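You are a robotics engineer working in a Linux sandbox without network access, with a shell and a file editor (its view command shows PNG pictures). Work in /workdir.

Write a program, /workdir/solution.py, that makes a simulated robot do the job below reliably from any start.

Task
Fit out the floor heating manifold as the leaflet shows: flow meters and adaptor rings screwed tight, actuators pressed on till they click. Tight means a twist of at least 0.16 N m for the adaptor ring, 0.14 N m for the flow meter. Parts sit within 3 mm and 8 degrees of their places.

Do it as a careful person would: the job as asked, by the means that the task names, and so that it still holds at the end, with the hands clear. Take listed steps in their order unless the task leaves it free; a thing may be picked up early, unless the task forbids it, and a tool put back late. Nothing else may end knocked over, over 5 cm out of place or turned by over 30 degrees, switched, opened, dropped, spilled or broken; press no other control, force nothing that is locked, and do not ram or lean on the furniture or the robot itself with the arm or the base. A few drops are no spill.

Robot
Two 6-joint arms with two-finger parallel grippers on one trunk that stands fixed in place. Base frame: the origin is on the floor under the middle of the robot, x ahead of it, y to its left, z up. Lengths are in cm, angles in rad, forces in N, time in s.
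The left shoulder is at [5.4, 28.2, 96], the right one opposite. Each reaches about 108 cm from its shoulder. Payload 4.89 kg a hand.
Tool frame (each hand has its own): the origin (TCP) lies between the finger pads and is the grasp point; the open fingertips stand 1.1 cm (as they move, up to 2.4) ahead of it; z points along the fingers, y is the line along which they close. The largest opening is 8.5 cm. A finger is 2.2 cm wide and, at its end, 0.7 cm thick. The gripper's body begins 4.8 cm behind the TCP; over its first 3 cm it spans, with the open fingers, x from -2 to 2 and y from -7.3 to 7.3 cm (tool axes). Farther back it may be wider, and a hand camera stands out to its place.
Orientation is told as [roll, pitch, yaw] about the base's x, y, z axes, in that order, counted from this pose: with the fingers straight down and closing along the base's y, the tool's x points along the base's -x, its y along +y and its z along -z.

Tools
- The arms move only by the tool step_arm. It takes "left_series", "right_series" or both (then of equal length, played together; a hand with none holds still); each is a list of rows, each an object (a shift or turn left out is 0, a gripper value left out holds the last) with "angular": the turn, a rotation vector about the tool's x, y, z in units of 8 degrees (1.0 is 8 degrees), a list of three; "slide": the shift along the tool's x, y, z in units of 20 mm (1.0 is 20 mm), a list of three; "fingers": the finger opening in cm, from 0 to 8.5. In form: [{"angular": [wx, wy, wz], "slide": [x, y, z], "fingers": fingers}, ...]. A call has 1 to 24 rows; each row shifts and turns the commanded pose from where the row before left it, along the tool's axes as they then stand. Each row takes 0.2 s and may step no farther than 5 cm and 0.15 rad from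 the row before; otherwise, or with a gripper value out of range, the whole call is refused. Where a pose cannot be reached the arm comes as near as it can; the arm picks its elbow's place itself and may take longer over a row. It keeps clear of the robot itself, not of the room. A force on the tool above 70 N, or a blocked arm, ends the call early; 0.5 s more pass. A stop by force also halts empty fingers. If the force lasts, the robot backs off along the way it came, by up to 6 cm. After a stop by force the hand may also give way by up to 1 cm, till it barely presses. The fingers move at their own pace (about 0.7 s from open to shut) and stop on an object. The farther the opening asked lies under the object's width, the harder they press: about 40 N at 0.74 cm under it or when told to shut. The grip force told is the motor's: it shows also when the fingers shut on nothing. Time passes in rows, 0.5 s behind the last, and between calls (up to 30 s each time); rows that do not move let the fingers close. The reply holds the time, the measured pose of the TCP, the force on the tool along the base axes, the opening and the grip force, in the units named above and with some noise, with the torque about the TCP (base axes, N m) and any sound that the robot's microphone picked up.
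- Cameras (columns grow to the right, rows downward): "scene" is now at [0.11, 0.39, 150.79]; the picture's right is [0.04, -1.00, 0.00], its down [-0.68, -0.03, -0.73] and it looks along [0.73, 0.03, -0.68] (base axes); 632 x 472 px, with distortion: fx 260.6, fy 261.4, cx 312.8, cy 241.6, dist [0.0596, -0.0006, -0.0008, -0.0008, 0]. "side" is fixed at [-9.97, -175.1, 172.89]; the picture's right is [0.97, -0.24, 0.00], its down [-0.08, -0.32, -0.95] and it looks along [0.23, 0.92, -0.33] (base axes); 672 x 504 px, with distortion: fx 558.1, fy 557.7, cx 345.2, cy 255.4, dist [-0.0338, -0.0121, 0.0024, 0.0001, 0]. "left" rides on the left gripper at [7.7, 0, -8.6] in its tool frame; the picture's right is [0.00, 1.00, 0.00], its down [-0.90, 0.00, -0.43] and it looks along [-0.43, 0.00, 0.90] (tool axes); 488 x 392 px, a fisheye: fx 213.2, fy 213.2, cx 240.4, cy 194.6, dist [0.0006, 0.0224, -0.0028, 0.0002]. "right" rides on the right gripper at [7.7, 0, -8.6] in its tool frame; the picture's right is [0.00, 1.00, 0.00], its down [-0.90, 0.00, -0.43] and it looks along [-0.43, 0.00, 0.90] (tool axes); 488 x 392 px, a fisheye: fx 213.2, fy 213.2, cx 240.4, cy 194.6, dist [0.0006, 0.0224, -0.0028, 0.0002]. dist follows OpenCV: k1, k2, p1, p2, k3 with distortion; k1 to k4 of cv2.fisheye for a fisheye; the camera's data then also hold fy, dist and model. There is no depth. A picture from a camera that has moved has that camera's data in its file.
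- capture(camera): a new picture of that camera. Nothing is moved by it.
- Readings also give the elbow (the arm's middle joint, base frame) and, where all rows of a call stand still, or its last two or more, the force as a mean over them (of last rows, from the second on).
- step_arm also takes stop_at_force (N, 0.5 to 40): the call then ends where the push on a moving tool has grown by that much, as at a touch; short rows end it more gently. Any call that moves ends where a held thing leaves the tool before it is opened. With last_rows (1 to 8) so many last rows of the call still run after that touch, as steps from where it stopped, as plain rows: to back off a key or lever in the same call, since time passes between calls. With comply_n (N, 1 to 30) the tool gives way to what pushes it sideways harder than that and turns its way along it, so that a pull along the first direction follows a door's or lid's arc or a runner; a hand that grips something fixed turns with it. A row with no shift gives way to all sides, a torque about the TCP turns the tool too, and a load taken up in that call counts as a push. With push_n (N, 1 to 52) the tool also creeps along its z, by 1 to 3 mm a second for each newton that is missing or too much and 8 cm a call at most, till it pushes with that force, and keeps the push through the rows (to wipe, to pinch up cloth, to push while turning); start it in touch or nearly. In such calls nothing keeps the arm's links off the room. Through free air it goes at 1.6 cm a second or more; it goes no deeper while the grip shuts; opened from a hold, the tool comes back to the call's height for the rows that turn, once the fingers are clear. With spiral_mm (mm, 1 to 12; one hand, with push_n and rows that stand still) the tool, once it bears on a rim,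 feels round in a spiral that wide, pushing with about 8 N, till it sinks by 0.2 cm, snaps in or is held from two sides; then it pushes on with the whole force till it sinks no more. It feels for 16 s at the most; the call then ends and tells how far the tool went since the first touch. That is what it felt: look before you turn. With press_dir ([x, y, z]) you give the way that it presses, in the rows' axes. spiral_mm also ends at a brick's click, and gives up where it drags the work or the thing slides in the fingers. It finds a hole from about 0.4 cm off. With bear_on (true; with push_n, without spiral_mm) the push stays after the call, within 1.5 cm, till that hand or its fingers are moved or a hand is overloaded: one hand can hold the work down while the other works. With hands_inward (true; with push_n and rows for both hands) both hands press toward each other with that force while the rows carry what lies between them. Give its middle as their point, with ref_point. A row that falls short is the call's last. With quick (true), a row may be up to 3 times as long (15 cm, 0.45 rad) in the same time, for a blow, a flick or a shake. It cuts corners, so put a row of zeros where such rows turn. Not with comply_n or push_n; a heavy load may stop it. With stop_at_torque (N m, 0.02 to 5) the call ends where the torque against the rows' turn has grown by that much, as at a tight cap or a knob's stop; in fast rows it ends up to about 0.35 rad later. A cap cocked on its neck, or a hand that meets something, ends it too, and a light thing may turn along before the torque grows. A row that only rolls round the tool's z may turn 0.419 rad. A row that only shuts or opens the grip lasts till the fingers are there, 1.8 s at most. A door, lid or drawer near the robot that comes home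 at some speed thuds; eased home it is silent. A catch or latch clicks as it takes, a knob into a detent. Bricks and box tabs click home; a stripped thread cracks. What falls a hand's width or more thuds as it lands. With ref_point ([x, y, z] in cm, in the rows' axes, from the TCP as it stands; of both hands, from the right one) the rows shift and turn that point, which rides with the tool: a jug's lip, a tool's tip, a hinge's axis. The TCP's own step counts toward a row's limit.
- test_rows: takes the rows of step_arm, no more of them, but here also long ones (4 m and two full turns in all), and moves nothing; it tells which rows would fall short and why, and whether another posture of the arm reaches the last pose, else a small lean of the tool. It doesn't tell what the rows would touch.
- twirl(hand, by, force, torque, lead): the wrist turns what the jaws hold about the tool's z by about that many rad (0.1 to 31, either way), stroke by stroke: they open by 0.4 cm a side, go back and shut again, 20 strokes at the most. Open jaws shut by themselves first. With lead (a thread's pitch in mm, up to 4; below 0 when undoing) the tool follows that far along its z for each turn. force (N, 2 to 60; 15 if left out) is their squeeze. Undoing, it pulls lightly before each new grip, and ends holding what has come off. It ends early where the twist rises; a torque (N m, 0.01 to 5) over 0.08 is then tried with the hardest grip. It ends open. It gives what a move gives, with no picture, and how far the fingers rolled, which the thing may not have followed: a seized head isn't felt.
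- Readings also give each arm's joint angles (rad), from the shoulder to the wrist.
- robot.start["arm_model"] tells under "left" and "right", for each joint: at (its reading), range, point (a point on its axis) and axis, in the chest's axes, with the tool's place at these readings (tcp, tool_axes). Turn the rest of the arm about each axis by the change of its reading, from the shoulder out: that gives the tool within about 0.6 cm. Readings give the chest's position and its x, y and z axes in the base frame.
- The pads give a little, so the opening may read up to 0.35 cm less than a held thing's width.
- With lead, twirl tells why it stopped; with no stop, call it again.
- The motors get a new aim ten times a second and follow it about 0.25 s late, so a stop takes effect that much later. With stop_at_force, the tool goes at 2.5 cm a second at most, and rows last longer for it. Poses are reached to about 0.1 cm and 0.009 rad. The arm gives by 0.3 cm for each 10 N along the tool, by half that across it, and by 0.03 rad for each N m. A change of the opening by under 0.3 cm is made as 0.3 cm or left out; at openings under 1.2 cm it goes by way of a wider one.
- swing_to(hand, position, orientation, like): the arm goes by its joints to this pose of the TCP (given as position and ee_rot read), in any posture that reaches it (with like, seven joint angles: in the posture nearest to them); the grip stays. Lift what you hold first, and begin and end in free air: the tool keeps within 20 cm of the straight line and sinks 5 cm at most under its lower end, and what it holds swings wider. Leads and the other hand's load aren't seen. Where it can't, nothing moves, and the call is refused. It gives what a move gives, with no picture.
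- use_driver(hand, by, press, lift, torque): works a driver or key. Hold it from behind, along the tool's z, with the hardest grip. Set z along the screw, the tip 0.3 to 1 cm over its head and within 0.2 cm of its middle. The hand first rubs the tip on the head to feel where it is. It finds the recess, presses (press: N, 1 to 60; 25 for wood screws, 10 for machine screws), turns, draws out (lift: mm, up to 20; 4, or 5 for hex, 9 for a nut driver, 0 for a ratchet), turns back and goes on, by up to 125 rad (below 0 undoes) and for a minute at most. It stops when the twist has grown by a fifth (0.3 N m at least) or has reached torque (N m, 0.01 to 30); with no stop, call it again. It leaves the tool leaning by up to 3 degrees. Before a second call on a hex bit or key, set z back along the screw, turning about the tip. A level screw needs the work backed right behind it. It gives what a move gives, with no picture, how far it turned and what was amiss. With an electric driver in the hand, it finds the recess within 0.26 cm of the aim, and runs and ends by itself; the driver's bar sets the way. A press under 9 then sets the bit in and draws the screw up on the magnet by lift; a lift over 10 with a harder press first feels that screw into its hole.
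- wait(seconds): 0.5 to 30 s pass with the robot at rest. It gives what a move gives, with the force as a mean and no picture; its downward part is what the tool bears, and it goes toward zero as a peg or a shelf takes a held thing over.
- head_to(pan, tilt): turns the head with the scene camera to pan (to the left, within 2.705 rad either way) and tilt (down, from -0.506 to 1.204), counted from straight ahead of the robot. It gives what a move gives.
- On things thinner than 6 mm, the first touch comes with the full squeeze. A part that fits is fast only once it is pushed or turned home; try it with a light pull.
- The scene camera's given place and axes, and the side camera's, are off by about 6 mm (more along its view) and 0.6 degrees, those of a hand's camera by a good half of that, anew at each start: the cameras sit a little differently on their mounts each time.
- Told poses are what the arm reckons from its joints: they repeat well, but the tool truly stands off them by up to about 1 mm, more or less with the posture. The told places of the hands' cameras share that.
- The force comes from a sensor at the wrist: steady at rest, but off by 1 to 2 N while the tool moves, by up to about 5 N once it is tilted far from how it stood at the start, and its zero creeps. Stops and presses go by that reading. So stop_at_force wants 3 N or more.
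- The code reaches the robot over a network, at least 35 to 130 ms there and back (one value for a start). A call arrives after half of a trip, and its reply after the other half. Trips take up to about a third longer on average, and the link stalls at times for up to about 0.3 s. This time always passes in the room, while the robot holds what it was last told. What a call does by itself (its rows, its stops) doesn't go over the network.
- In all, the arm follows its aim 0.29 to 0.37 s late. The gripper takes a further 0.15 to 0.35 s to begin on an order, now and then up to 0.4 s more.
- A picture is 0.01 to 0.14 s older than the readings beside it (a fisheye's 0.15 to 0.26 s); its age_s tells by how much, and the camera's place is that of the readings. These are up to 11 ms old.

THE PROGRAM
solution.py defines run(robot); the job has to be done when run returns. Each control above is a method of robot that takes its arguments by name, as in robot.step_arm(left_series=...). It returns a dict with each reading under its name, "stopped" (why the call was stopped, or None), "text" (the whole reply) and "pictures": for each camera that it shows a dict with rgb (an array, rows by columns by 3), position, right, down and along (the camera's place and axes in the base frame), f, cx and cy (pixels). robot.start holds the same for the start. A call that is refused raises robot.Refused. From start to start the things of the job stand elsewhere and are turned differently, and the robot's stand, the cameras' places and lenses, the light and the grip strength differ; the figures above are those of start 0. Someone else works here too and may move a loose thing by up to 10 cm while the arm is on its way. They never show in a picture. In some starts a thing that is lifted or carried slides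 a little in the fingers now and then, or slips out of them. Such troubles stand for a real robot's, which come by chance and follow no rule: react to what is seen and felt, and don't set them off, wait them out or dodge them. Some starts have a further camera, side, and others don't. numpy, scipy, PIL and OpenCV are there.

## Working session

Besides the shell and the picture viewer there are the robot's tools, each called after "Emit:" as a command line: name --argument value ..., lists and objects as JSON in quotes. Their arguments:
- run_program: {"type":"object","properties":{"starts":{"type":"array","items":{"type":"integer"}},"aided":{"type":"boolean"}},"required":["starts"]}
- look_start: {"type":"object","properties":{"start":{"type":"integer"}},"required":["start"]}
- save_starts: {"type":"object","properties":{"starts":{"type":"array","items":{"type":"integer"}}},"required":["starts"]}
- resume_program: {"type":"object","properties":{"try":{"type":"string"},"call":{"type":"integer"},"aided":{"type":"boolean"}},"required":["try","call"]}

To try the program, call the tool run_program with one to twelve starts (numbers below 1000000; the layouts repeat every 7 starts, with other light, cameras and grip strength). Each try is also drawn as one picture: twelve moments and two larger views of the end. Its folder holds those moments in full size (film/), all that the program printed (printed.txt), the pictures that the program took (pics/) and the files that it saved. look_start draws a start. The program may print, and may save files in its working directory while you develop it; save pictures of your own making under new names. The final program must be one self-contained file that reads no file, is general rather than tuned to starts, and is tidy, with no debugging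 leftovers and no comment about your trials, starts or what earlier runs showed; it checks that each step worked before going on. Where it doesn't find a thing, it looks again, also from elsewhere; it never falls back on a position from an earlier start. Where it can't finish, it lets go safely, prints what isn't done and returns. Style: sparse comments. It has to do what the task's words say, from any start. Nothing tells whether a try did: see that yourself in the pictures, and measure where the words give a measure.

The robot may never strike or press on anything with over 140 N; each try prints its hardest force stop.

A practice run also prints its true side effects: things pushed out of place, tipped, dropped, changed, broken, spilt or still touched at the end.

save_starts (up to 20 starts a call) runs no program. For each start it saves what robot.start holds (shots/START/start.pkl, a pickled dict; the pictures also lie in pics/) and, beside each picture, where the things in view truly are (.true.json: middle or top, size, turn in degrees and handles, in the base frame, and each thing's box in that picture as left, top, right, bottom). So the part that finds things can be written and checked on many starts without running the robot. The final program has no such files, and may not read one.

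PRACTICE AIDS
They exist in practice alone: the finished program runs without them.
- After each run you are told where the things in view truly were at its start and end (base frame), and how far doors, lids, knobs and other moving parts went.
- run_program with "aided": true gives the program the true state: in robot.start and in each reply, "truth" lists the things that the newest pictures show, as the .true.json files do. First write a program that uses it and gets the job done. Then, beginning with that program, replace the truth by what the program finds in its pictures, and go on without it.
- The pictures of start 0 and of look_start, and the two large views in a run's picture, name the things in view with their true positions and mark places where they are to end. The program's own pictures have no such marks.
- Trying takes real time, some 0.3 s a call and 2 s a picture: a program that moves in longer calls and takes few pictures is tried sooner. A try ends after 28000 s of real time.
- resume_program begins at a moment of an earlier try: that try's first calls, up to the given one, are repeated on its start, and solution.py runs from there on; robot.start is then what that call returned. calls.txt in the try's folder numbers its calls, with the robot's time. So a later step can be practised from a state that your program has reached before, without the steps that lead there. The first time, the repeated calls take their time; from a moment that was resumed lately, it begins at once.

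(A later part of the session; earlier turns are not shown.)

```bash
cd /workdir; cat src/c_vision.py
```

```text
# ---------------------------------------------------------------- seeing

def sample(image, uv):
    flat = uv.reshape(-1, 2).astype(np.float32)
    padded = np.pad(flat, ((0, -len(flat) % 1024 + 1024), (0, 0))).reshape(-1, 1024, 2)
    values = cv2.remap(image, padded, None, cv2.INTER_LINEAR, borderMode=cv2.BORDER_REPLICATE)
    return values.reshape(padded.size // 2, -1)[:len(flat)].reshape(*uv.shape[:-1], image.shape[2])


class Picture:
    """A hand camera's picture; its place follows the arm's calibration as that improves."""

    def __init__(self, arm, shot):
        self.arm, self.shot, self.reading, self.gap = arm, shot, arm.reading, round(arm.gap, 1)
        rgb = cv2.GaussianBlur(shot['rgb'].astype(np.float32), (0, 0), 0.6)
        self.image = 16 * np.sqrt(rgb + 12)
        r, g, b = np.moveaxis(rgb + 8, 2, 0)
        light, redness, yellowness = (r + g + b) / 3, (r - g) / (r + g), (g - b) / (g + b)
        warmth = (r - b) / (r + b)
        bench = light > np.percentile(light, 65)
        wood_light, wood_warmth, wood_yellow = (np.median(v[bench]) for v in (light, warmth, yellowness))
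        red = ramp(redness - 0.7 * np.maximum(yellowness, 0), 0.1, 0.22)
        blue = ramp(-warmth, 0.08, 0.22)
        dark = ramp(light / wood_light, 0.6, 0.4) * (1 - red) * (1 - blue)
        usual = wood_warmth + 0.35 * np.clip(1 - light / wood_light, 0, 0.5)
        plain = ramp(warmth / np.maximum(usual, 0.06), 0.8, 0.5) * (1 - blue) * (1 - red)
        brass = ramp(yellowness - wood_yellow - 0.1 * (1 - light / wood_light), 0.04, 0.18) * (1 - red)
        grey, black = plain * ramp(light / wood_light, 1, .8), dark * ramp(warmth, 0.36, 0.24)
        gloss = np.maximum(brass, plain * ramp(light / wood_light, .95, 1.1))
        odd = ramp(norm(self.image - cv2.medianBlur(cv2.convertScaleAbs(self.image), 51)), 12, 45)
        self.tones = np.dstack([red, blue, plain * (1 - dark), grey, black, brass, gloss,
                                np.maximum(plain, black), odd]).astype(np.float32)

    @property
    def tool(self):
        return self.reading + self.arm.offset

    @property
    def camera(self):
        return self.tool @ self.arm.mount

    def pixels(self, points):
        camera, shot = self.camera, self.shot
        q = (points - camera.p) @ camera.R
        r = norm(q[..., :2]) + 1e-9
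        t = np.arctan2(r, q[..., 2])
        t = t * np.polyval([*shot['dist'][3::-1], 1], t * t)
        return q[..., :2] * (t / r)[..., None] * (shot['f'], shot['fy']) + (shot['cx'], shot['cy'])

    def shows(self, points, scenery=()):
        camera, uv = self.camera, self.pixels(points)
        seen = np.all((uv > 4) & (uv < np.array(self.image.shape[1::-1]) - 5), 1)
        seen &= unit(points - camera.p) @ camera.R[:, 2] > np.cos(1.08)
        seen &= unhidden(self.tool.inverse() @ points, self.arm.mount.p, gripper(self.gap)[:-3], 0.08)
        if scenery and seen.any():
            middle = points[seen].mean(0)
            spread = norm(points[seen] - middle).max() + 1.5
            ray = np.linspace(middle, camera.p, 20)
            near = [s for s in scenery if s.distance(ray).min() < spread]
            seen[seen] = unhidden(points[seen], camera.p, near, -0.03)
        return seen

    def edges(self, shape, pose, scenery):
        """The shape's visible edge points, their pixels and normals, and their share of all."""
        points, tangents = shape.outline(pose.inverse() @ self.camera.p)
        seen = self.shows(pose @ points, scenery)
        points, tangents = points[seen], tangents[seen]
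        uv = self.pixels(pose @ points)
        along = unit(self.pixels(pose @ (points + 0.01 * tangents)) - uv)
        return points, uv, along[:, ::-1] * (1, -1), seen.mean()

    def contrast(self, uv, normals):
        return norm(sample(self.image, uv + 0.7 * normals) - sample(self.image, uv - 0.7 * normals))

    def edge_score(self, uv, normals, shifts):
        uv = uv + shifts[:, None]
        step = self.contrast(uv, normals) - 0.7 * self.contrast(uv, normals[:, ::-1] * (1, -1))
        step = np.maximum(step, 0)
        return (step / (step + 10)).mean(1)

    def tone_score(self, shape, pose, scenery, shifts):
        points, tones, area = shape.surface(pose.inverse() @ self.camera.p)
        area = area * self.shows(pose @ points, scenery) + 1e-6
        area /= np.sqrt(np.bincount(tones, area)[tones])
        uv = self.pixels(pose @ points) + shifts[:, None]
        values = sample(self.tones, uv)[:, np.arange(len(tones)), tones]
        score = sum(area[tones == t].sum() * np.sqrt(np.average(values[:, tones == t], 1, area[tones == t]))
                    for t in set(tones))
        return (score / area.sum()) ** 2


def likeness(kind, pose, pictures, scenery, shifts=np.zeros((1, 3))):
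    """How well edges and colours bear out such a part at each shift from the pose; 1 is usual."""
    shape = kind.shape
    middle = pose @ (shape.height / 2 * Z)
    total, weight, used = np.zeros((2, len(shifts))), 0.0, 0
    for picture in sorted(pictures, key=lambda p: norm(p.camera.p - middle)):
        if used == 4 or not picture.shows(middle[None])[0]:
            continue
        _, uv, normals, share = picture.edges(shape, pose, scenery)
        if share > 0.45:
            used += 1
            moves = picture.pixels(middle + shifts) - picture.pixels(middle)
            w = (share * 25 / norm(picture.camera.p - middle)) ** 2
            total += w * np.array([picture.edge_score(uv, normals, moves),
                                   picture.tone_score(shape, pose, scenery, moves)])
            weight += w
    edge, tone = total / (weight + 0.1)
    return edge * (0.4 + tone) / kind.usual


def adjust(x, sights, windows, stiffness):
    """Fits x so that the edges of sights(x), a list of (picture, shape, pose, scenery), meet the
    pictures' edges. Gives x and the share of edge points that agree."""
    start = x = np.array(x, float)
    for window in windows:
        matches, steps = [], np.arange(-window, window + 0.01, 0.2)
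        for picture, shape, pose, scenery in sights(x):
            points, uv, normals, _ = picture.edges(shape, pose, scenery)
            line = uv[:, None] + steps[:, None] * normals[:, None]
            contrast = picture.contrast(line, normals[:, None])
            best = (contrast * (1 - 0.3 * (steps / window) ** 2)).argmax(1)
            good = (best > 0) & (best < len(steps) - 1) & (contrast.max(1, initial=0) > 6)
            trust = np.sqrt(np.minimum(contrast.max(1, initial=0) / 25, 1))
            matches.append((points[good], line[np.arange(len(uv)), best][good],
                            (normals * trust[:, None])[good], len(uv)))

        def misses(x):
            rows = [((s[0].pixels(s[2] @ m[0]) - m[1]) * m[2]).sum(1) for s, m in zip(sights(x), matches)]
            return np.concatenate(rows)

        def cost(x):
            miss = misses(x) / 0.5
            return np.r_[np.sign(miss) * np.sqrt(np.log1p(miss ** 2)), (x - start) * stiffness]

        x = x + least_squares(lambda d: cost(x + d), 0 * x, max_nfev=12, x_scale='jac').x
    return x, (np.abs(misses(x)) < 0.7).sum() / (sum(m[3] for m in matches) + 10)


def tone_map(pictures, points, scenery=()):
    """The tones at the points, averaged over the pictures that show them."""
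    total, weight = np.zeros((len(points), len(TONES))), np.full(len(points), 0.05)
    for picture in pictures:
        w = picture.shows(points, scenery) * (25 / norm(points - picture.camera.p)) ** 2
        total += w[:, None] * sample(picture.tones, picture.pixels(points))
        weight += w
    return total / weight[:, None]


def plan_grid(xs, ys, z, step):
    x, y = np.meshgrid(np.arange(*xs, step), np.arange(*ys, step), indexing='ij')
    return np.stack([x, y, np.full(x.shape, z)], -1)


def spot_manifold(pictures, bench):
    """The manifold's rough pose, from its coloured handles, chrome bars and brass fittings."""
    scores = []
    bars = []
    for lift in (0, 2):
        grid = plan_grid((50, 115), (-60, 60), bench + 8.8 + lift, 0.4)
        tones = tone_map(pictures, grid.reshape(-1, 3)).reshape(*grid.shape[:2], -1)
        bars.append(cv2.GaussianBlur(tones.astype(np.float32), (0, 0), 1.2))
    places = plan_grid((60, 100), (-40, 36), bench, 0.4).reshape(-1, 3)
    chrome = [(0, y) for y in (-9, -3, 3, 9.5)]
    brass = [(0, y) for y in (-7.2, -4.8, -1.2, 1.2, 4.8, 7.2, 12, 14.5, 19)]
    handle = [(x, 17) for x in (-1.6, 0, 1.6)]
    for yaw in np.arange(-0.6, 0.61, 0.04):
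        score = 0
        for tones, back, colour in zip(bars, (0, 11), (BLUE, RED)):
            for marks, tone in ((chrome, [PALE, GREY]), (brass, [BRASS]), (handle, [colour])):
                marks = (np.array(marks) + (back, 0)) @ turn(yaw * Z)[:2, :2].T
                cells = (places[:, None, :2] + marks - grid[0, 0, :2]) / 0.4
                score += sample(tones[..., tone], cells[..., ::-1]).max(-1).mean(1)
        scores.append((score.max() / 6, Pose(places[score.argmax()], turn(yaw * Z))))
    return max(scores, key=lambda s: s[0])


def calibrate(arm, pictures, manifold, scenery):
    """Fits the camera's mount and the arm's offset to the manifold's sockets. Gives the manifold's
    pose as this arm sees it, and the share of edge points that agree."""
    mount = arm.mount

    def place(x):
        arm.mount = mount @ Pose(x[:3], turn(x[3:6] / 20))
        return Pose(manifold.p + x[6:9], turn(x[9] / 10 * Z) @ manifold.R)

    def sights(x):
        frame = place(x)
        hiding = [s.at(frame) for s in scenery]
        return [(picture, SOCKETS[k][0], Pose(frame @ SOCKETS[k][1], frame.R), hiding)
                for picture, k in pairs]

    pairs = [(picture, k) for picture in pictures for k, (_, p) in enumerate(SOCKETS)
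             if unit(picture.camera.p - manifold @ p)[2] > 0.55]
    x = np.zeros(10)
    stiffness = np.array([1, 1, 1, 2, 2, 2, .2, .2, .5, .2])
    for reach in (1.1, 0.5, 0.2):
        marks = []
        for picture, shape, pose, hiding in sights(x):
            _, uv, normals, share = picture.edges(shape, pose, hiding)
            scale = picture.shot['f'] / norm(picture.camera.p - pose.p)
            shifts = square(reach * scale, max(reach * scale / 14, 0.4))
            marks.append(picture.pixels(pose.p) + shifts[picture.edge_score(uv, normals, shifts).argmax()]
                         if share > 0.8 else None)

        def misses(x):
            frame = place(x)
            return np.concatenate([picture.pixels(frame @ SOCKETS[k][1]) - mark for (picture, k), mark
                                   in zip(pairs, marks) if mark is not None] + [x * stiffness])

        x = least_squares(misses, x, loss='soft_l1', f_scale=0.5).x
        x = least_squares(misses, x, loss='cauchy', f_scale=1.0).x
    x, agreement = adjust(x, sights, (2, 1.4), stiffness)
    return place(x), agreement


def best_shift(kind, pose, pictures, scenery, reach, step):
    shifts = np.pad(square(reach, step), ((0, 0), (0, 1)))
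    score = likeness(kind, pose, pictures, scenery, shifts)
    return score.max(), pose + shifts[score.argmax()]


def fit_pose(shape, pose, pictures, scenery):
    """Corrects the shape's place and axis by its edges."""
    middle = shape.height / 2 * Z

    def moved(x):
        axes = pose.R @ turn([x[3] / 3, x[4] / 3, 0])
        return Pose(pose @ middle + x[:3] - axes @ middle, axes)

    return moved(adjust(np.zeros(5), lambda x: [(picture, shape, moved(x), scenery) for picture in pictures],
                        (4, 3, 2, 1.4), 2)[0])


def slide_in_hand(picture, kind, hold):
    """How far a held part shows shifted along its axis, and how well its edges agree there."""
    def score(slide):
        pose = picture.tool @ hold @ Pose(slide * Z, UPRIGHT)
        _, uv, normals, _ = picture.edges(kind.shape, pose, ())
        return picture.edge_score(uv, normals, np.outer((-0.7, 0, 0.7), (1, 0))).max()

    return max((score(slide), slide) for slide in np.arange(-1.3, 0.81, 0.05))[::-1]


def blobs(level, grid, size):
    """The places on the grid where the level stands out in a patch of that size, the plainest first."""
    size = size / (grid[1, 0, 0] - grid[0, 0, 0])
    level = np.minimum(level, 1).astype(np.float32)
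    level = cv2.GaussianBlur(level, (0, 0), 0.6 * size) - 0.7 * cv2.GaussianBlur(level, (0, 0), 1.6 * size)
    peaks = (level == maximum_filter(level, int(1.6 * size) | 1)) & (level > 0.015)
    return grid[peaks][np.argsort(-level[peaks])]


def bench_map(pictures, grid):
    """Which cells of the grid lie on the bench top rather than over the grey floor."""
    tones = tone_map(pictures, grid.reshape(-1, 3)).reshape(*grid.shape[:2], -1)
    floor = (tones[..., GREY] + tones[..., DARK] > 0.4).astype(np.uint8)
    floor = cv2.morphologyEx(floor, cv2.MORPH_CLOSE, np.ones((3, 3)))
    return cv2.dilate(cv2.morphologyEx(floor, cv2.MORPH_OPEN, np.ones((17, 17))), np.ones((5, 5))) == 0
```

```bash
cd /workdir; cat src/d_arm.py src/e_plan.py
```

```text
# ---------------------------------------------------------------- the arms

@lru_cache(None)
def hand_skin(gap):
    return np.vstack([s.skin(0.6 if s.pose.p[2] > -5 else 1.3) for s in gripper(gap)])


class Arm:
    REACH, SIDESTEP, LINK, WRIST = 81.7, 13.4, 10.0, 24.2

    def __init__(self, robot, side):
        self.robot, self.side = robot, side
        self.sign = 1 if side == 'right' else -1
        start = robot.start
        chest = Pose(np.array(start['chest position']), np.array(start['chest axes']).T)
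        self.base = chest @ start['arm_model'][side]['point'][0]
        self.offset, self.mount = np.zeros(3), None
        self.load = self.hold = self.span = None
        self.shut = self.clicked = False
        self.read(start)
        self.aim = self.tool

    def read(self, reply):
        def value(name):
            return np.array(reply[f'{self.side}_{name}'], float)

        axes = Rotation.from_euler('xyz', value('ee_rot')).as_matrix() @ FLIP
        self.reading, self.gap = Pose(value('position'), axes), float(value('finger_gap'))
        self.force, self.torque = value('contact_force'), value('wrist_torque')
        self.stopped = reply['stopped'] or ''
        self.clicked |= bool(re.search('heard:.*(snap|click)', reply['text']))

    @property
    def tool(self):
        return self.reading + self.offset

    def twist(self, point):
        """The torque on the tool about the upright through the point."""
        return (self.torque + np.cross((self.tool.p - point) / 100, self.force))[2]

    def look(self):
        shot = self.robot.capture(camera=self.side)['pictures'][self.side]
        if self.mount is None:
            axes = np.array([shot['right'], shot['down'], shot['along']]).T
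            self.mount = self.reading.inverse() @ Pose(np.array(shot['position']), axes)
        return Picture(self, shot)

    def heading(self, point):
        d = (point - self.base)[:2]
        return np.arctan2(d[1], d[0]) - self.sign * np.arcsin(self.SIDESTEP / norm(d))

    def wrist(self, pose):
        """The wrist's centre, the way of its link, and the arm's forward and sideways directions."""
        centre = pose @ (-self.WRIST * Z)
        forward, sideways, _ = turn(self.heading(centre) * Z).T
        return centre, unit(np.cross(pose.R[:, 2], sideways)), forward, sideways

    def slack(self, pose):
        centre, link, forward, _ = self.wrist(pose)
        span = centre - self.LINK * link - self.base
        return self.REACH - np.hypot(span @ forward, span[2])

    def roll(self, pose):
        link = self.wrist(pose)[1] @ pose.R
        return abs(np.arctan2(link[1], -link[0]))

    def reaches(self, pose):
        return pose.R[2, 2] < -0.4 and self.slack(pose) > 1.6 and self.roll(pose) < 2.85

    def within_reach(self, pose):
        for _ in range(4):
            pose = pose + self.wrist(pose)[2] * 1.1 * min(self.slack(pose) - 1.5, 0)
        return pose

    def clearance(self, pose, gap, solids, carried=np.zeros((0, 3))):
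        """The least distance from the hand, the wrist and the carried points to the solids."""
        centre, link, _, sideways = self.wrist(pose)
        bend = centre - self.LINK * link
        joints = np.vstack([np.linspace(pose @ (-15 * Z), pose @ (-29 * Z), 5),
                            np.linspace(centre, bend - 2 * link, 4),
                            np.linspace(bend, bend - 17 * self.sign * sideways, 6)])
        points = pose @ np.vstack([hand_skin(round(gap, 1)), carried])
        middle, least = pose @ (-4 * Z), 3.0
        for solid in solids:
            away = solid.distance(middle)
            if away < 15:
                least = min(least, solid.distance(points).min())
            if away < 36:
                least = min(least, solid.distance(joints).min() - 4.8)
        return least

    def between(self, a, b):
        """Poses from a to b that never wind the last joint through its stop."""
        def split(pose):
            down = pose.R[:, 2]
            swing = unit(np.cross(-Z, down)) * np.arccos(np.clip(-down[2], -1, 1))
            level = turn(-swing) @ pose.R @ FLIP
            heading = self.heading(pose @ (-self.WRIST * Z))
            yaw = np.arctan2(level[1, 0], level[0, 0]) - heading
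            return np.r_[pose.p, swing, heading + (yaw + np.pi) % (2 * np.pi) - np.pi]

        a, b = split(a), split(b)
        angle = np.hypot(1.1 * norm(b[3:6] - a[3:6]), b[6] - a[6])
        count = int(np.ceil(max(norm(b[:3] - a[:3]) / 4.4, angle / 0.14, 1)))
        return [self.within_reach(Pose(v[:3], turn(v[3:6]) @ attitude(v[6], 0)))
                for v in np.linspace(a, b, count + 1)]

    def play(self, rows, **options):
        if 'fingers' in rows[0]:
            self.shut = rows[0]['fingers'] == 0
        for i in range(0, len(rows), 24):
            self.read(self.robot.step_arm(**{f'{self.side}_series': rows[i:i + 24]}, **options))
            if self.stopped:
                self.aim = self.tool
                break
        if self.span and (self.gap < self.span - 0.6 or 'left the tool' in self.stopped):
            self.span = None
            raise Trouble(f'the {self.load.kind.name} slipped out of the fingers')

    def move(self, poses, fingers=None, step=4.6, rest=2, chained=False, **options):
        """Goes through the poses. In touch with something the hand stands off its aim, so such
        moves are chained to the last aim rather than counted from the reading."""
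        rows, self.aim = rows_through(self.aim if chained else self.tool, poses, step)
        if fingers is not None:
            rows[0]['fingers'] = fingers
        self.play(rows + [{}] * rest, **options)

    def push_down(self, force, rows, **options):
        self.play([{}] * rows, push_n=force, press_dir=(-Z @ self.tool.R).tolist(), **options)

    def fingers(self, gap):
        self.play([{'fingers': gap}])

    def grip(self, kind):
        self.fingers(0)
        if abs(self.gap - kind.width) > 0.35:
            raise Trouble(f'the fingers missed the {kind.name}')

    def release(self):
        self.load = self.span = None
        self.fingers(min(self.gap + PLAY + 0.1, 8.5))

    def rise(self, height):
        self.move([self.within_reach(self.tool + height * Z)], step=1.2)


def rows_through(here, poses, step=4.6, least=1):
    """The rows that lead through the poses, and the pose where they end. They are given in whole
    tenths of a millimetre, as the arm takes them, and each makes up for the rounding of the last."""
    rows = []
    for pose in poses:
        start, vector = here, rotation(here.R.T @ pose.R)
        count = int(np.ceil(max(norm(pose.p - start.p) / step, norm(vector) / 0.148, least)))
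        for t in np.arange(1, count + 1) / count:
            ahead = here.inverse() @ Pose(start.p + t * (pose.p - start.p), start.R @ turn(t * vector))
            slide, angular = ahead.p.round(2), rotation(ahead.R).round(3)
            rows.append({'slide': (slide / 2).tolist(), 'angular': (angular / np.radians(8)).tolist()})
            here = here @ Pose(slide, turn(angular))
    return rows, here


# ---------------------------------------------------------------- choosing grips

# A way is the tool's poses from the grip out to where it can rise freely.
Approach = namedtuple('Approach', 'cost way')
Plan = namedtuple('Plan', 'cost arm part hold pick put')
RISES = (1.2, 2.5, 4, 6, 8, 10.5, 13)
PLAY = 0.8


def grip_on(kind, tilt, aside=0.0):
    """The tool's pose in the part's frame, with the part's axis that far off the pads' middle."""
    inset = np.clip(0.9 * np.tan(tilt), -0.6, 0.6) + aside
    height = kind.low + 1.1 * abs(np.sin(tilt)) - inset * np.sin(tilt)
    axes = attitude(0, tilt)
    return Pose(height * Z - axes @ (inset, 0, fingertip(kind.width)), axes)


def lean_and_height(kind, grip, tilt):
    """How the tool leans, and how high its tips stay, on a part that rests at that tilt."""
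    tips = grip @ [(x, 0, fingertip(kind.width)) for x in (-1.1, 1.1)]
    ups = [np.array([side * np.sin(tilt), 0, np.cos(tilt)]) for side in (-1, 1)]
    return min((np.arccos(np.clip(-grip.R[:, 2] @ up, -1, 1)), (tips @ up).min() - (kind.shape.skin @ up).min())
               for up in ups)


def socket_grips(kind):
    """Grips that leave the part's foot free, with their costs."""
    found = [(abs(t) * (1.2 if t < 0 else 1), grip_on(kind, t)) for t in np.arange(-0.84, 0.85, 0.06)]
    return found + [(abs(t) + 0.5, grip_on(kind, t, aside))
                    for t, aside in product(np.arange(-0.24, 0.25, 0.06), (-0.6, 0.6))]


def side_grips(kind, before, after):
    """Grips that take a part from rest at one tilt to rest at another, with their costs."""
    _, low, high = max(kind.shape.walls)
    band, tip, found = np.outer(np.linspace(low, high, 21), Z), fingertip(kind.width), []
    for tilt in np.arange(-3.12, 3.13, 0.13):
        axes, options = attitude(0, tilt), []
        for aside, depth in product((0, -.4, .4, -.8, .8), (.1, .35, .6, 1, 1.5)):
            grip = Pose(band[10] - axes @ (aside, 0, tip - depth), axes)
            x, _, z = (grip.inverse() @ band).T
            contact = np.mean((np.abs(x) < 0.95) & (z < tip - 0.15)) * (high - low)
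            (first, over), (second, under) = (lean_and_height(kind, grip, t) for t in (before, after))
            if contact > 0.4 and max(first, second) < 1.1 and over > 0.25 and under > -0.25:
                options.append((max(first, second) + 0.3 / contact + 0.2 * abs(aside), grip))
        found += sorted(options, key=COST)[:3]
    return found


def spun(pose, yaw):
    return Pose(pose.p, pose.R @ turn(yaw * Z))


def crowding(clearance):
    return np.inf if clearance < 0 else 0.6 * max(0.8 - clearance, 0) + 4 * max(0.3 - clearance, 0)


def approach(arm, kind, place, grip, solids, limit, top, loose=False):
    """The best way for the open hand to and from a grip on a part at that place, up to the height
    top. A loose part may be drawn out sideways from under what overhangs it."""
    best, gap, up = Approach(limit, None), kind.width + PLAY, Z @ place.R
    if limit <= 0:
        return best
    carried = grip.inverse() @ kind.shape.skin
    spins = np.arctan2(up[1], up[0]) + np.arange(0, 2 * np.pi, np.pi / 18 if abs(up[2]) > 0.9 else np.pi)
    tools = [spun(place, spin) @ grip for spin in spins]
    for cost, tool in sorted([(0.12 * arm.roll(tool), tool) for tool in tools], key=COST):
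        if cost >= best.cost:
            break
        if not (arm.reaches(tool) and arm.reaches(tool + max(top - tool.p[2], 0) * Z)):
            continue
        snug = arm.clearance(tool, gap, solids)
        for shift in (0, 1, -1, 2.2, -2.2, 4, -4) if loose else (0,):
            way = [tool, tool + (shift * unit(np.cross(tool.R[:, 1], Z)) + 0.3 * Z)][:2 if shift else 1]
            least, base = snug, cost + 0.1 * abs(shift)
            for rise in (0, *RISES)[not shift:]:
                raised = way[-1] + rise * Z
                if base + crowding(least) >= best.cost or (shift and rise < 7 and not arm.reaches(raised)):
                    break
                least = min(least, arm.clearance(raised, gap, solids))
                if loose:
                    least = min(least, 0.25 + min(s.distance(raised @ carried).min() for s in solids))
            else:
                if base + crowding(least) < best.cost:
                    best = Approach(base + crowding(least), way)
    return best


def plan_carry(arms, grips, sources, goals, around_goals):
    """The best arm, part and grip to bring one of the parts to one of the goals. Each source is a
    part, the solids around it and whether it is loose rather than standing in a hole."""
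    best = Plan(4.0, *[None] * 5)
    top = goals[0].p[2] + 7
    for (cost, grip), (handicap, arm), (part, solids, loose) in product(sorted(grips, key=COST), arms, sources):
        cost += handicap
        pick = approach(arm, part.kind, part.pose, grip, solids, best.cost - cost, top, loose)
        for goal in goals if pick.way else ():
            put = approach(arm, part.kind, goal, grip, around_goals, best.cost - cost - pick.cost,
                           top + part.kind.low + 2)
            if put.way:
                best = Plan(cost + pick.cost + put.cost, arm, part, grip.inverse(), pick.way, put.way)
    return best if best.arm else None


def plan_strokes(arms, kind, place, solids):
    """The arm, grip and span of yaws for turning a part about its upright axis."""
    best = (np.inf, None)
    for tilt, (handicap, arm) in product(np.arange(0, 0.75, 0.07), arms):
        if tilt + handicap + 0.8 >= best[0]:
            continue
        grip, run = grip_on(kind, tilt), []
        for yaw in arm.heading(place.p) + np.arange(-2.61, 2.62, 0.145):
            tool = spun(place, yaw) @ grip
            room = arm.clearance(tool, kind.width + PLAY, solids) if arm.reaches(tool) else 0
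            run = (run + [(yaw, room)])[-21:] if room > 0.1 else []
            for first in range(0, len(run) - 3, 2):
                span = yaw - run[first][0]
                cost = tilt + handicap + 2.4 / span + crowding(min(r for _, r in run[first:]) + 0.25)
                if cost < best[0]:
                    best = (cost, (arm, grip, run[first][0], yaw))
    if best[1] is None:
        raise Trouble(f'there is no room to turn the {kind.name}')
    return best[1]
```

```bash
cd /workdir; cat src/f_bench.py
```

```text
# ---------------------------------------------------------------- finding the way about the bench

def note(*a): pass


class Workplace:
    """What stands where on the bench, and how the hands get about and look."""

    def __init__(self, robot):
        self.robot = robot
        self.arms = [Arm(robot, 'right'), Arm(robot, 'left')]
        self.manifold = self.tray = self.on_bench = self.active = None
        self.parts, self.refuted = [], []

    @property
    def bench(self):
        return self.manifold.p[2] if self.manifold else BENCH_HEIGHT

    def grid(self, height):
        return plan_grid((45, 107), (-75, 66), self.bench + height, 0.5)

    def seat(self, step, height):
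        return self.manifold @ Pose(step.socket + height * Z, UPRIGHT)

    def scenery(self, without=None):
        solids = [s.at(self.manifold) for s in MANIFOLD] + ([TRAY.at(self.tray)] if self.tray else [])
        return solids + [s for part in self.parts if part is not without for s in part.solids]

    def obstacles(self, without=None, socket=None):
        """The scenery and the bench. The fingertips may come close to flat tops."""
        solids = [s.at(self.manifold) for s in MANIFOLD
                  if socket is None or norm((s.pose.p - socket)[:2]) > 0.1 or not s.round]
        solids += [TRAY.at(self.tray + -0.5 * Z)] if self.tray else []
        solids.append(slab(self.bench - 0.5))
        return solids + [s for part in self.parts if part is not without for s in part.solids]

    def over_tray(self, point):
        return bool(self.tray) and TRAY.at(self.tray).distance(np.r_[point[:2], self.bench + 1]) < 0

    def missing(self):
        counts = Counter(step.kind.name for step in STEPS) - Counter(part.kind.name for part in self.parts)
        return [kind for kind in KINDS if kind.name in counts]

    # -------- moving

    def parking(self, arm):
        return Pose(np.array([52, -48 * arm.sign, self.bench + 32]), attitude(0, 0))

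    def use(self, arm):
        if self.active not in (None, arm):
            self.travel(self.active, self.parking(self.active))
        self.active = arm

    def travel(self, arm, goal, fingers=None):
        """Takes the hand up, across and down to the goal."""
        solids = self.obstacles() + [slab(self.bench + 7.5)]
        here, gap = arm.tool, max(arm.gap, fingers or 0)
        carried = arm.hold @ arm.load.kind.shape.skin if arm.load else np.zeros((0, 3))
        for height in np.arange(min(here.p[2], goal.p[2], self.bench + 38), self.bench + 40, 1.5):
            across = arm.between(*(p + max(height - p.p[2], 0) * Z for p in (here, goal)))
            if all(arm.clearance(pose, gap, solids, carried) > 1.2 for pose in across):
                break
        if norm(across[0].p - here.p) < 0.1:
            across = across[1:]
        elif gap > arm.gap + 0.3:
            arm.move(across[:1], rest=0)
            across = across[1:]
        arm.move(across + [goal] * bool(norm(across[-1].p - goal.p) > 0.01), fingers)
        if arm.stopped or norm(arm.tool.p - goal.p) > 1:
            raise Trouble(f'the {arm.side} hand did not get through')

    def move_both(self, goals):
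        goals = [[arm.within_reach(goal)] for arm, goal in zip(self.arms, goals)]
        count = max(len(rows_through(arm.tool, goal)[0]) for arm, goal in zip(self.arms, goals))
        right, left = ([{**row, 'fingers': 8.5} for row in rows_through(arm.tool, goal, least=count)[0] + [{}] * 2]
                       for arm, goal in zip(self.arms, goals))
        for i in range(0, count + 2, 24):
            reply = self.robot.step_arm(right_series=right[i:i + 24], left_series=left[i:i + 24])
            for arm in self.arms:
                arm.read(reply)

    # -------- looking

    def survey(self, shift=0.0):
        """Pictures of the whole bench from both hands."""
        self.use(None)
        pictures = []
        for x, y, z, yaw, tilt in ((73, 43, 25, 0, 0), (90, 43, 24, 0, .1), (90, 19, 24, 0, .1),
                                   (74, 17, 27, 0, 0), (84, 20, 25, 1.5, 0)):
            self.move_both([Pose(np.array([x + shift, (shift - y) * arm.sign, self.bench + z]),
                                 attitude(yaw * arm.sign, tilt)) for arm in self.arms])
            pictures += [arm.look() for arm in self.arms]
        self.move_both([self.parking(arm) for arm in self.arms])
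        return pictures

    def viewpoint(self, arm, target, yaw, tilt, distance, solids):
        axes = attitude(arm.heading(target) + yaw, tilt)
        pose = arm.within_reach(Pose(target - distance * axes[:, 2], axes))
        while arm.clearance(pose, 8.5, solids) < 2.5:
            pose = arm.within_reach(pose + 1.5 * Z)
        return pose

    def view(self, arm, pose):
        self.use(arm)
        self.travel(arm, pose, 8.5)
        return arm.look()

    def close_views(self, target, part=None, arm=None, count=3):
        """Pictures of the target from clear and different ways."""
        arm = arm or self.arms[int(target[1] > 0)]
        probes = target + np.vstack([1.2 * UPRIGHT, -0.8 * UPRIGHT])
        scenery, solids = self.scenery(part), self.obstacles() + [slab(self.bench + 4)]
        options, chosen = [], []
        for yaw, tilt in product(np.arange(-2.4, 2.5, 0.8), (-0.3, 0.1, 0.5, 0.9)):
            pose = self.viewpoint(arm, target, yaw, tilt, 6, solids)
            camera = pose @ arm.mount
            sight = unit(target - camera.p)
            if arm.slack(pose) > 1 and arm.roll(pose) < 2.8 and sight @ camera.R[:, 2] > 0.8:
                worth = unhidden(probes, camera.p, scenery).mean() - 0.03 * (norm(target - camera.p) + abs(yaw))
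                options.append((worth, sight, yaw, pose))
        for _ in range(min(count, len(options))):
            chosen.append(max(options, key=lambda o: o[0] - sum(0.6 * ramp(o[1] @ c[1], 0.6, 1) for c in chosen)))
        return [self.view(arm, pose) for *_, pose in sorted(chosen, key=itemgetter(2))]

    def side_views(self):
        """Pictures of what the manifold and the tray hide from above."""
        return [picture for x, y in product((-1, 6, 13), (-10, 1, 14))
                for picture in self.close_views(self.manifold @ (x, y, 1.5), count=1)]

    # -------- finding things

    def calibrate(self, arm, overview):
        target = self.manifold @ (3, np.clip(-40 * arm.sign - self.manifold.p[1], -3, 6), 9.6)
        views = ((0, .75, 7), (0, 0, 6), (-1.5, 0, 7), (1.5, 0, 7), (.6, .5, 6), (-.6, .5, 8))
        pictures = [self.view(arm, self.viewpoint(arm, target, -yaw * arm.sign, *rest, self.obstacles()))
                    for yaw, *rest in views]
        seen, agreement = calibrate(arm, pictures + overview, self.manifold, MANIFOLD)
        note('calibrated', arm.side, seen.p, agreement, arm.mount.p)
        if agreement < 0.55:
            raise Trouble(f'the {arm.side} camera does not agree with the manifold')
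        return seen

    def find_manifold(self, shift):
        self.manifold = None
        pictures = self.survey(shift)
        score, pose = spot_manifold(pictures, self.bench)
        note('manifold', score, pose.p)
        if score < 0.4:
            raise Trouble('the manifold is not to be seen')
        right, left = self.arms
        self.manifold = pose
        self.manifold = self.calibrate(left, pictures[5:8:2])
        right.offset = right.offset + self.manifold.p - self.calibrate(right, pictures[4:7:2]).p
        self.on_bench = bench_map(pictures, self.grid(0))
        return pictures

    def spots(self, kind, pictures, height):
        """Where the kind's colours show at that height, apart from known things."""
        grid, scenery = self.grid(height), self.scenery()
        level, tones = np.zeros(grid.shape[:2]), tone_map(pictures, grid[self.on_bench], scenery)
        level[self.on_bench] = np.sqrt(tones[:, kind.tones].sum(1) * tones[:, ODD])
        points = [p for p in blobs(level, grid, kind.shape.radius) if min(s.distance(p) for s in scenery) > 0.3]
        holes = list(self.tray @ METER_HOLES + height * Z) if kind is METERS and self.tray else []
        return holes + points[:30]

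    def is_free(self, point):
        return all(s.distance(point) > 0.5 for part in self.parts for s in part.solids)

    def add(self, part):
        self.parts.append(part)
        dials = [part.pose.p for kind in DIALS for part in self.parts if part.kind is kind and not part.step]
        if not self.tray and len(dials) == 2 and abs(norm(dials[1] - dials[0]) - 7) < 1:
            along = unit((dials[1] - dials[0]) * (1, 1, 0))
            self.tray = Pose(np.r_[np.mean(dials, 0)[:2], self.bench], np.array([np.cross(along, Z), along, Z]).T)

    def take_stock(self, pictures):
        """Adds the parts that the pictures plainly show standing as they were laid out."""
        for kinds in (DIALS, [kind for kind in KINDS if kind not in DIALS]):
            scenery = self.scenery()
            found = [(best_shift(kind, Pose(point - kind.band * Z, UPRIGHT), pictures, scenery, 1.4, 0.2), kind)
                     for kind in kinds for point in self.spots(kind, pictures, kind.stand + kind.band)]
            self.admit([(score, Part(kind, pose)) for (score, pose), kind in found], 0.7)

    def poses_at(self, kind, point, step, yaws):
        """The ways in which a part may rest at the point: in the step's socket, or on a flat top."""
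        if point[2] > self.bench + 8:
            heights = np.r_[step.home, np.arange(step.rest, step.clear + 0.3, 0.6)]
            return [self.seat(step, height) for height in heights] if kind is step.kind else []
        below = np.r_[point[:2], self.bench]
        poses = [Pose(below + kind.stand * Z, UPRIGHT)] if kind.stand else []
        return poses + [lying(kind, below + 2.6 * self.over_tray(point) * Z, tilt, yaw) for tilt in kind.rests
                        for yaw in np.arange(1 if tilt in (UP, DOWN) else yaws) * 2 * np.pi / yaws]

    def forget(self, part):
        self.parts.remove(part)
        self.refuted.append(part)

    def doubt(self, part):
        return 0.15 * sum(other.kind is part.kind and norm(other.middle - part.middle) < 1.5
                          for other in self.refuted)

    def examine(self, point, step=None):
        """Looks closely at the point. Gives the missing part that shows best there, after its score."""
        pictures, scenery, found = self.close_views(point), self.scenery(), []
        for kind in self.missing():
            guesses = [best_shift(kind, pose, pictures, scenery, 1.8, 0.2)
                       for pose in self.poses_at(kind, point, step, 24)]
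            for _, guess in sorted(guesses, key=SCORE)[-4:]:
                part = Part(kind, fit_pose(kind.shape, guess, pictures, scenery))
                part.settle(guess)
                found.append((best_shift(kind, part.pose, pictures, scenery, 0.1, 0.1)[0] - self.doubt(part), part))
        score, part = max(found, key=SCORE, default=(0, None))
        note('examined', point, [f[0] for f in found], [f[1].tilt for f in found], part and part.kind.name, part and part.pose.p, part and part.pose.R[:, 2])
        if part and step and part.kind is step.kind and part.tilt < 0.3:
            off = part.pose.p - self.seat(step, step.rest).p
            if norm(off[:2]) < 0.4 and -1 < off[2] < 0.3:
                part.pose, part.step = self.seat(step, step.rest), step
        return score, part

    def admit(self, found, least):
        for score, part in sorted(found, key=SCORE, reverse=True):
            if score > least and part.kind in self.missing() and self.is_free(part.middle):
                self.add(part)
                note('found', part.kind.name, part.pose.p, score)

    def search(self, pictures, step=None):
        """Finds the missing parts however they lie, looking from more places as needed. A part
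        may also sit in the socket of the step, if one is given."""
        examined, found = [], []
        for more in (list, self.side_views, lambda: self.survey(4)):
            if not self.missing():
                break
            pictures = pictures + more()
            scenery, leads = self.scenery(), []
            for kind in self.missing():
                points = self.spots(kind, pictures, 2) + self.spots(kind, pictures, 4.5)[:10]
                for point in points + ([self.seat(step, 1).p] if step else []):
                    guesses = [best_shift(kind, pose, pictures, scenery, 1.5, 0.3)
                               for pose in self.poses_at(kind, point, step, 12)]
                    for score, pose in sorted(guesses, key=SCORE)[-1:]:
                        leads.append((score - self.doubt(Part(kind, pose)), Part(kind, pose)))
            limit = len(examined) + len(STEPS) - len(self.parts) + 2
            note('candidates', [f[0] for f in sorted(leads, key=SCORE)[-5:]])
            for score, part in sorted(leads, key=SCORE, reverse=True):
                fresh = all(norm(part.middle - point) > 2 for point in examined) and self.is_free(part.middle)
                if score > 0.3 and fresh and part.kind in self.missing() and len(examined) < limit:
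                    examined.append(part.middle)
                    found.append(self.examine(part.middle, step))
                    self.admit(found, 0.75)
        self.admit(found, 0.5)

    def look_again(self, step):
        pictures = self.survey()
        self.parts = [part for part in self.parts if part.step
                      or best_shift(part.kind, part.pose, pictures, self.scenery(part), 0.3, 0.15)[0] > 0.45]
        note('missing', *[kind.name for kind in self.missing()])
        self.search(pictures, step)

    def locate(self, part, pictures):
        """Corrects a part's place by the pictures; says whether it is still about there."""
        shape, scenery = part.kind.shape, self.scenery(part)
        score, pose = best_shift(part.kind, part.pose, pictures, scenery, 1.0, 0.1)
        note('locate', part.kind.name, score, pose.p - part.pose.p)
        if score > 0.6:
            x, _ = adjust([0, 0], lambda x: [(p, shape, pose + (*x, 0), scenery) for p in pictures], (2, 1.4), 1)
            part.pose = pose + (*x, 0)
        return score > 0.6

    def sight_socket(self, step, picture):
        """How far the manifold near this socket shows off its place, for the arm as it stands."""
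        arm = picture.arm
        shapes = [(shape, self.manifold @ Pose(p, UPRIGHT)) for shape, p in SOCKETS]
        shapes += [(part.kind.shape, part.pose) for part in self.parts if part.step]
        shapes = [s for s in shapes if norm((s[1].p - self.manifold @ step.socket)[:2]) < 7]
        hiding = self.scenery()
        if arm.load:
            hiding += Part(arm.load.kind, arm.tool @ arm.hold).solids

        def sights(x):
            moved = [s._replace(pose=s.pose + (*x, 0)) for s in hiding]
            return [(picture, shape, pose + (*x, 0), moved) for shape, pose in shapes]

        x, agreement = adjust([0, 0], sights, (3, 2, 1.4), 10)
        note('socket', x, agreement)
        return np.r_[x, 0] if agreement > 0.4 and norm(x) < 0.4 else np.zeros(3)

    def shows_home(self, part, pictures):
        step = part.step
        heights = np.arange(-0.4, step.clear - step.home + 0.3, 0.05)
        scores = likeness(part.kind, self.seat(step, step.home), pictures, self.scenery(part), np.outer(heights, Z))
        note('verify', heights[scores.argmax()], scores.max())
        return scores.max() > 0.55 and heights[scores.argmax()] < 0.28

    def free_spots(self, part):
        """Open places on the bench, well within reach and from its edge."""
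        grid = self.grid(0)[::4, ::4].reshape(-1, 3)
        room = distance_transform_edt(self.on_bench, 0.5)[::4, ::4].ravel() - 1
        for solid in self.scenery(part):
            room = np.minimum(room, solid.distance(grid + solid.pose.p[2] * Z - self.bench * Z))
        worth = np.minimum(room, 9) - 0.06 * norm(grid - part.pose.p) - 0.2 * np.abs(grid[:, 0] - 70)
        spots = []
        for point in grid[np.argsort(-worth)[:60]]:
            if all(norm(point - spot) > 7 for spot in spots):
                spots.append(point)
        return spots[:2]
```

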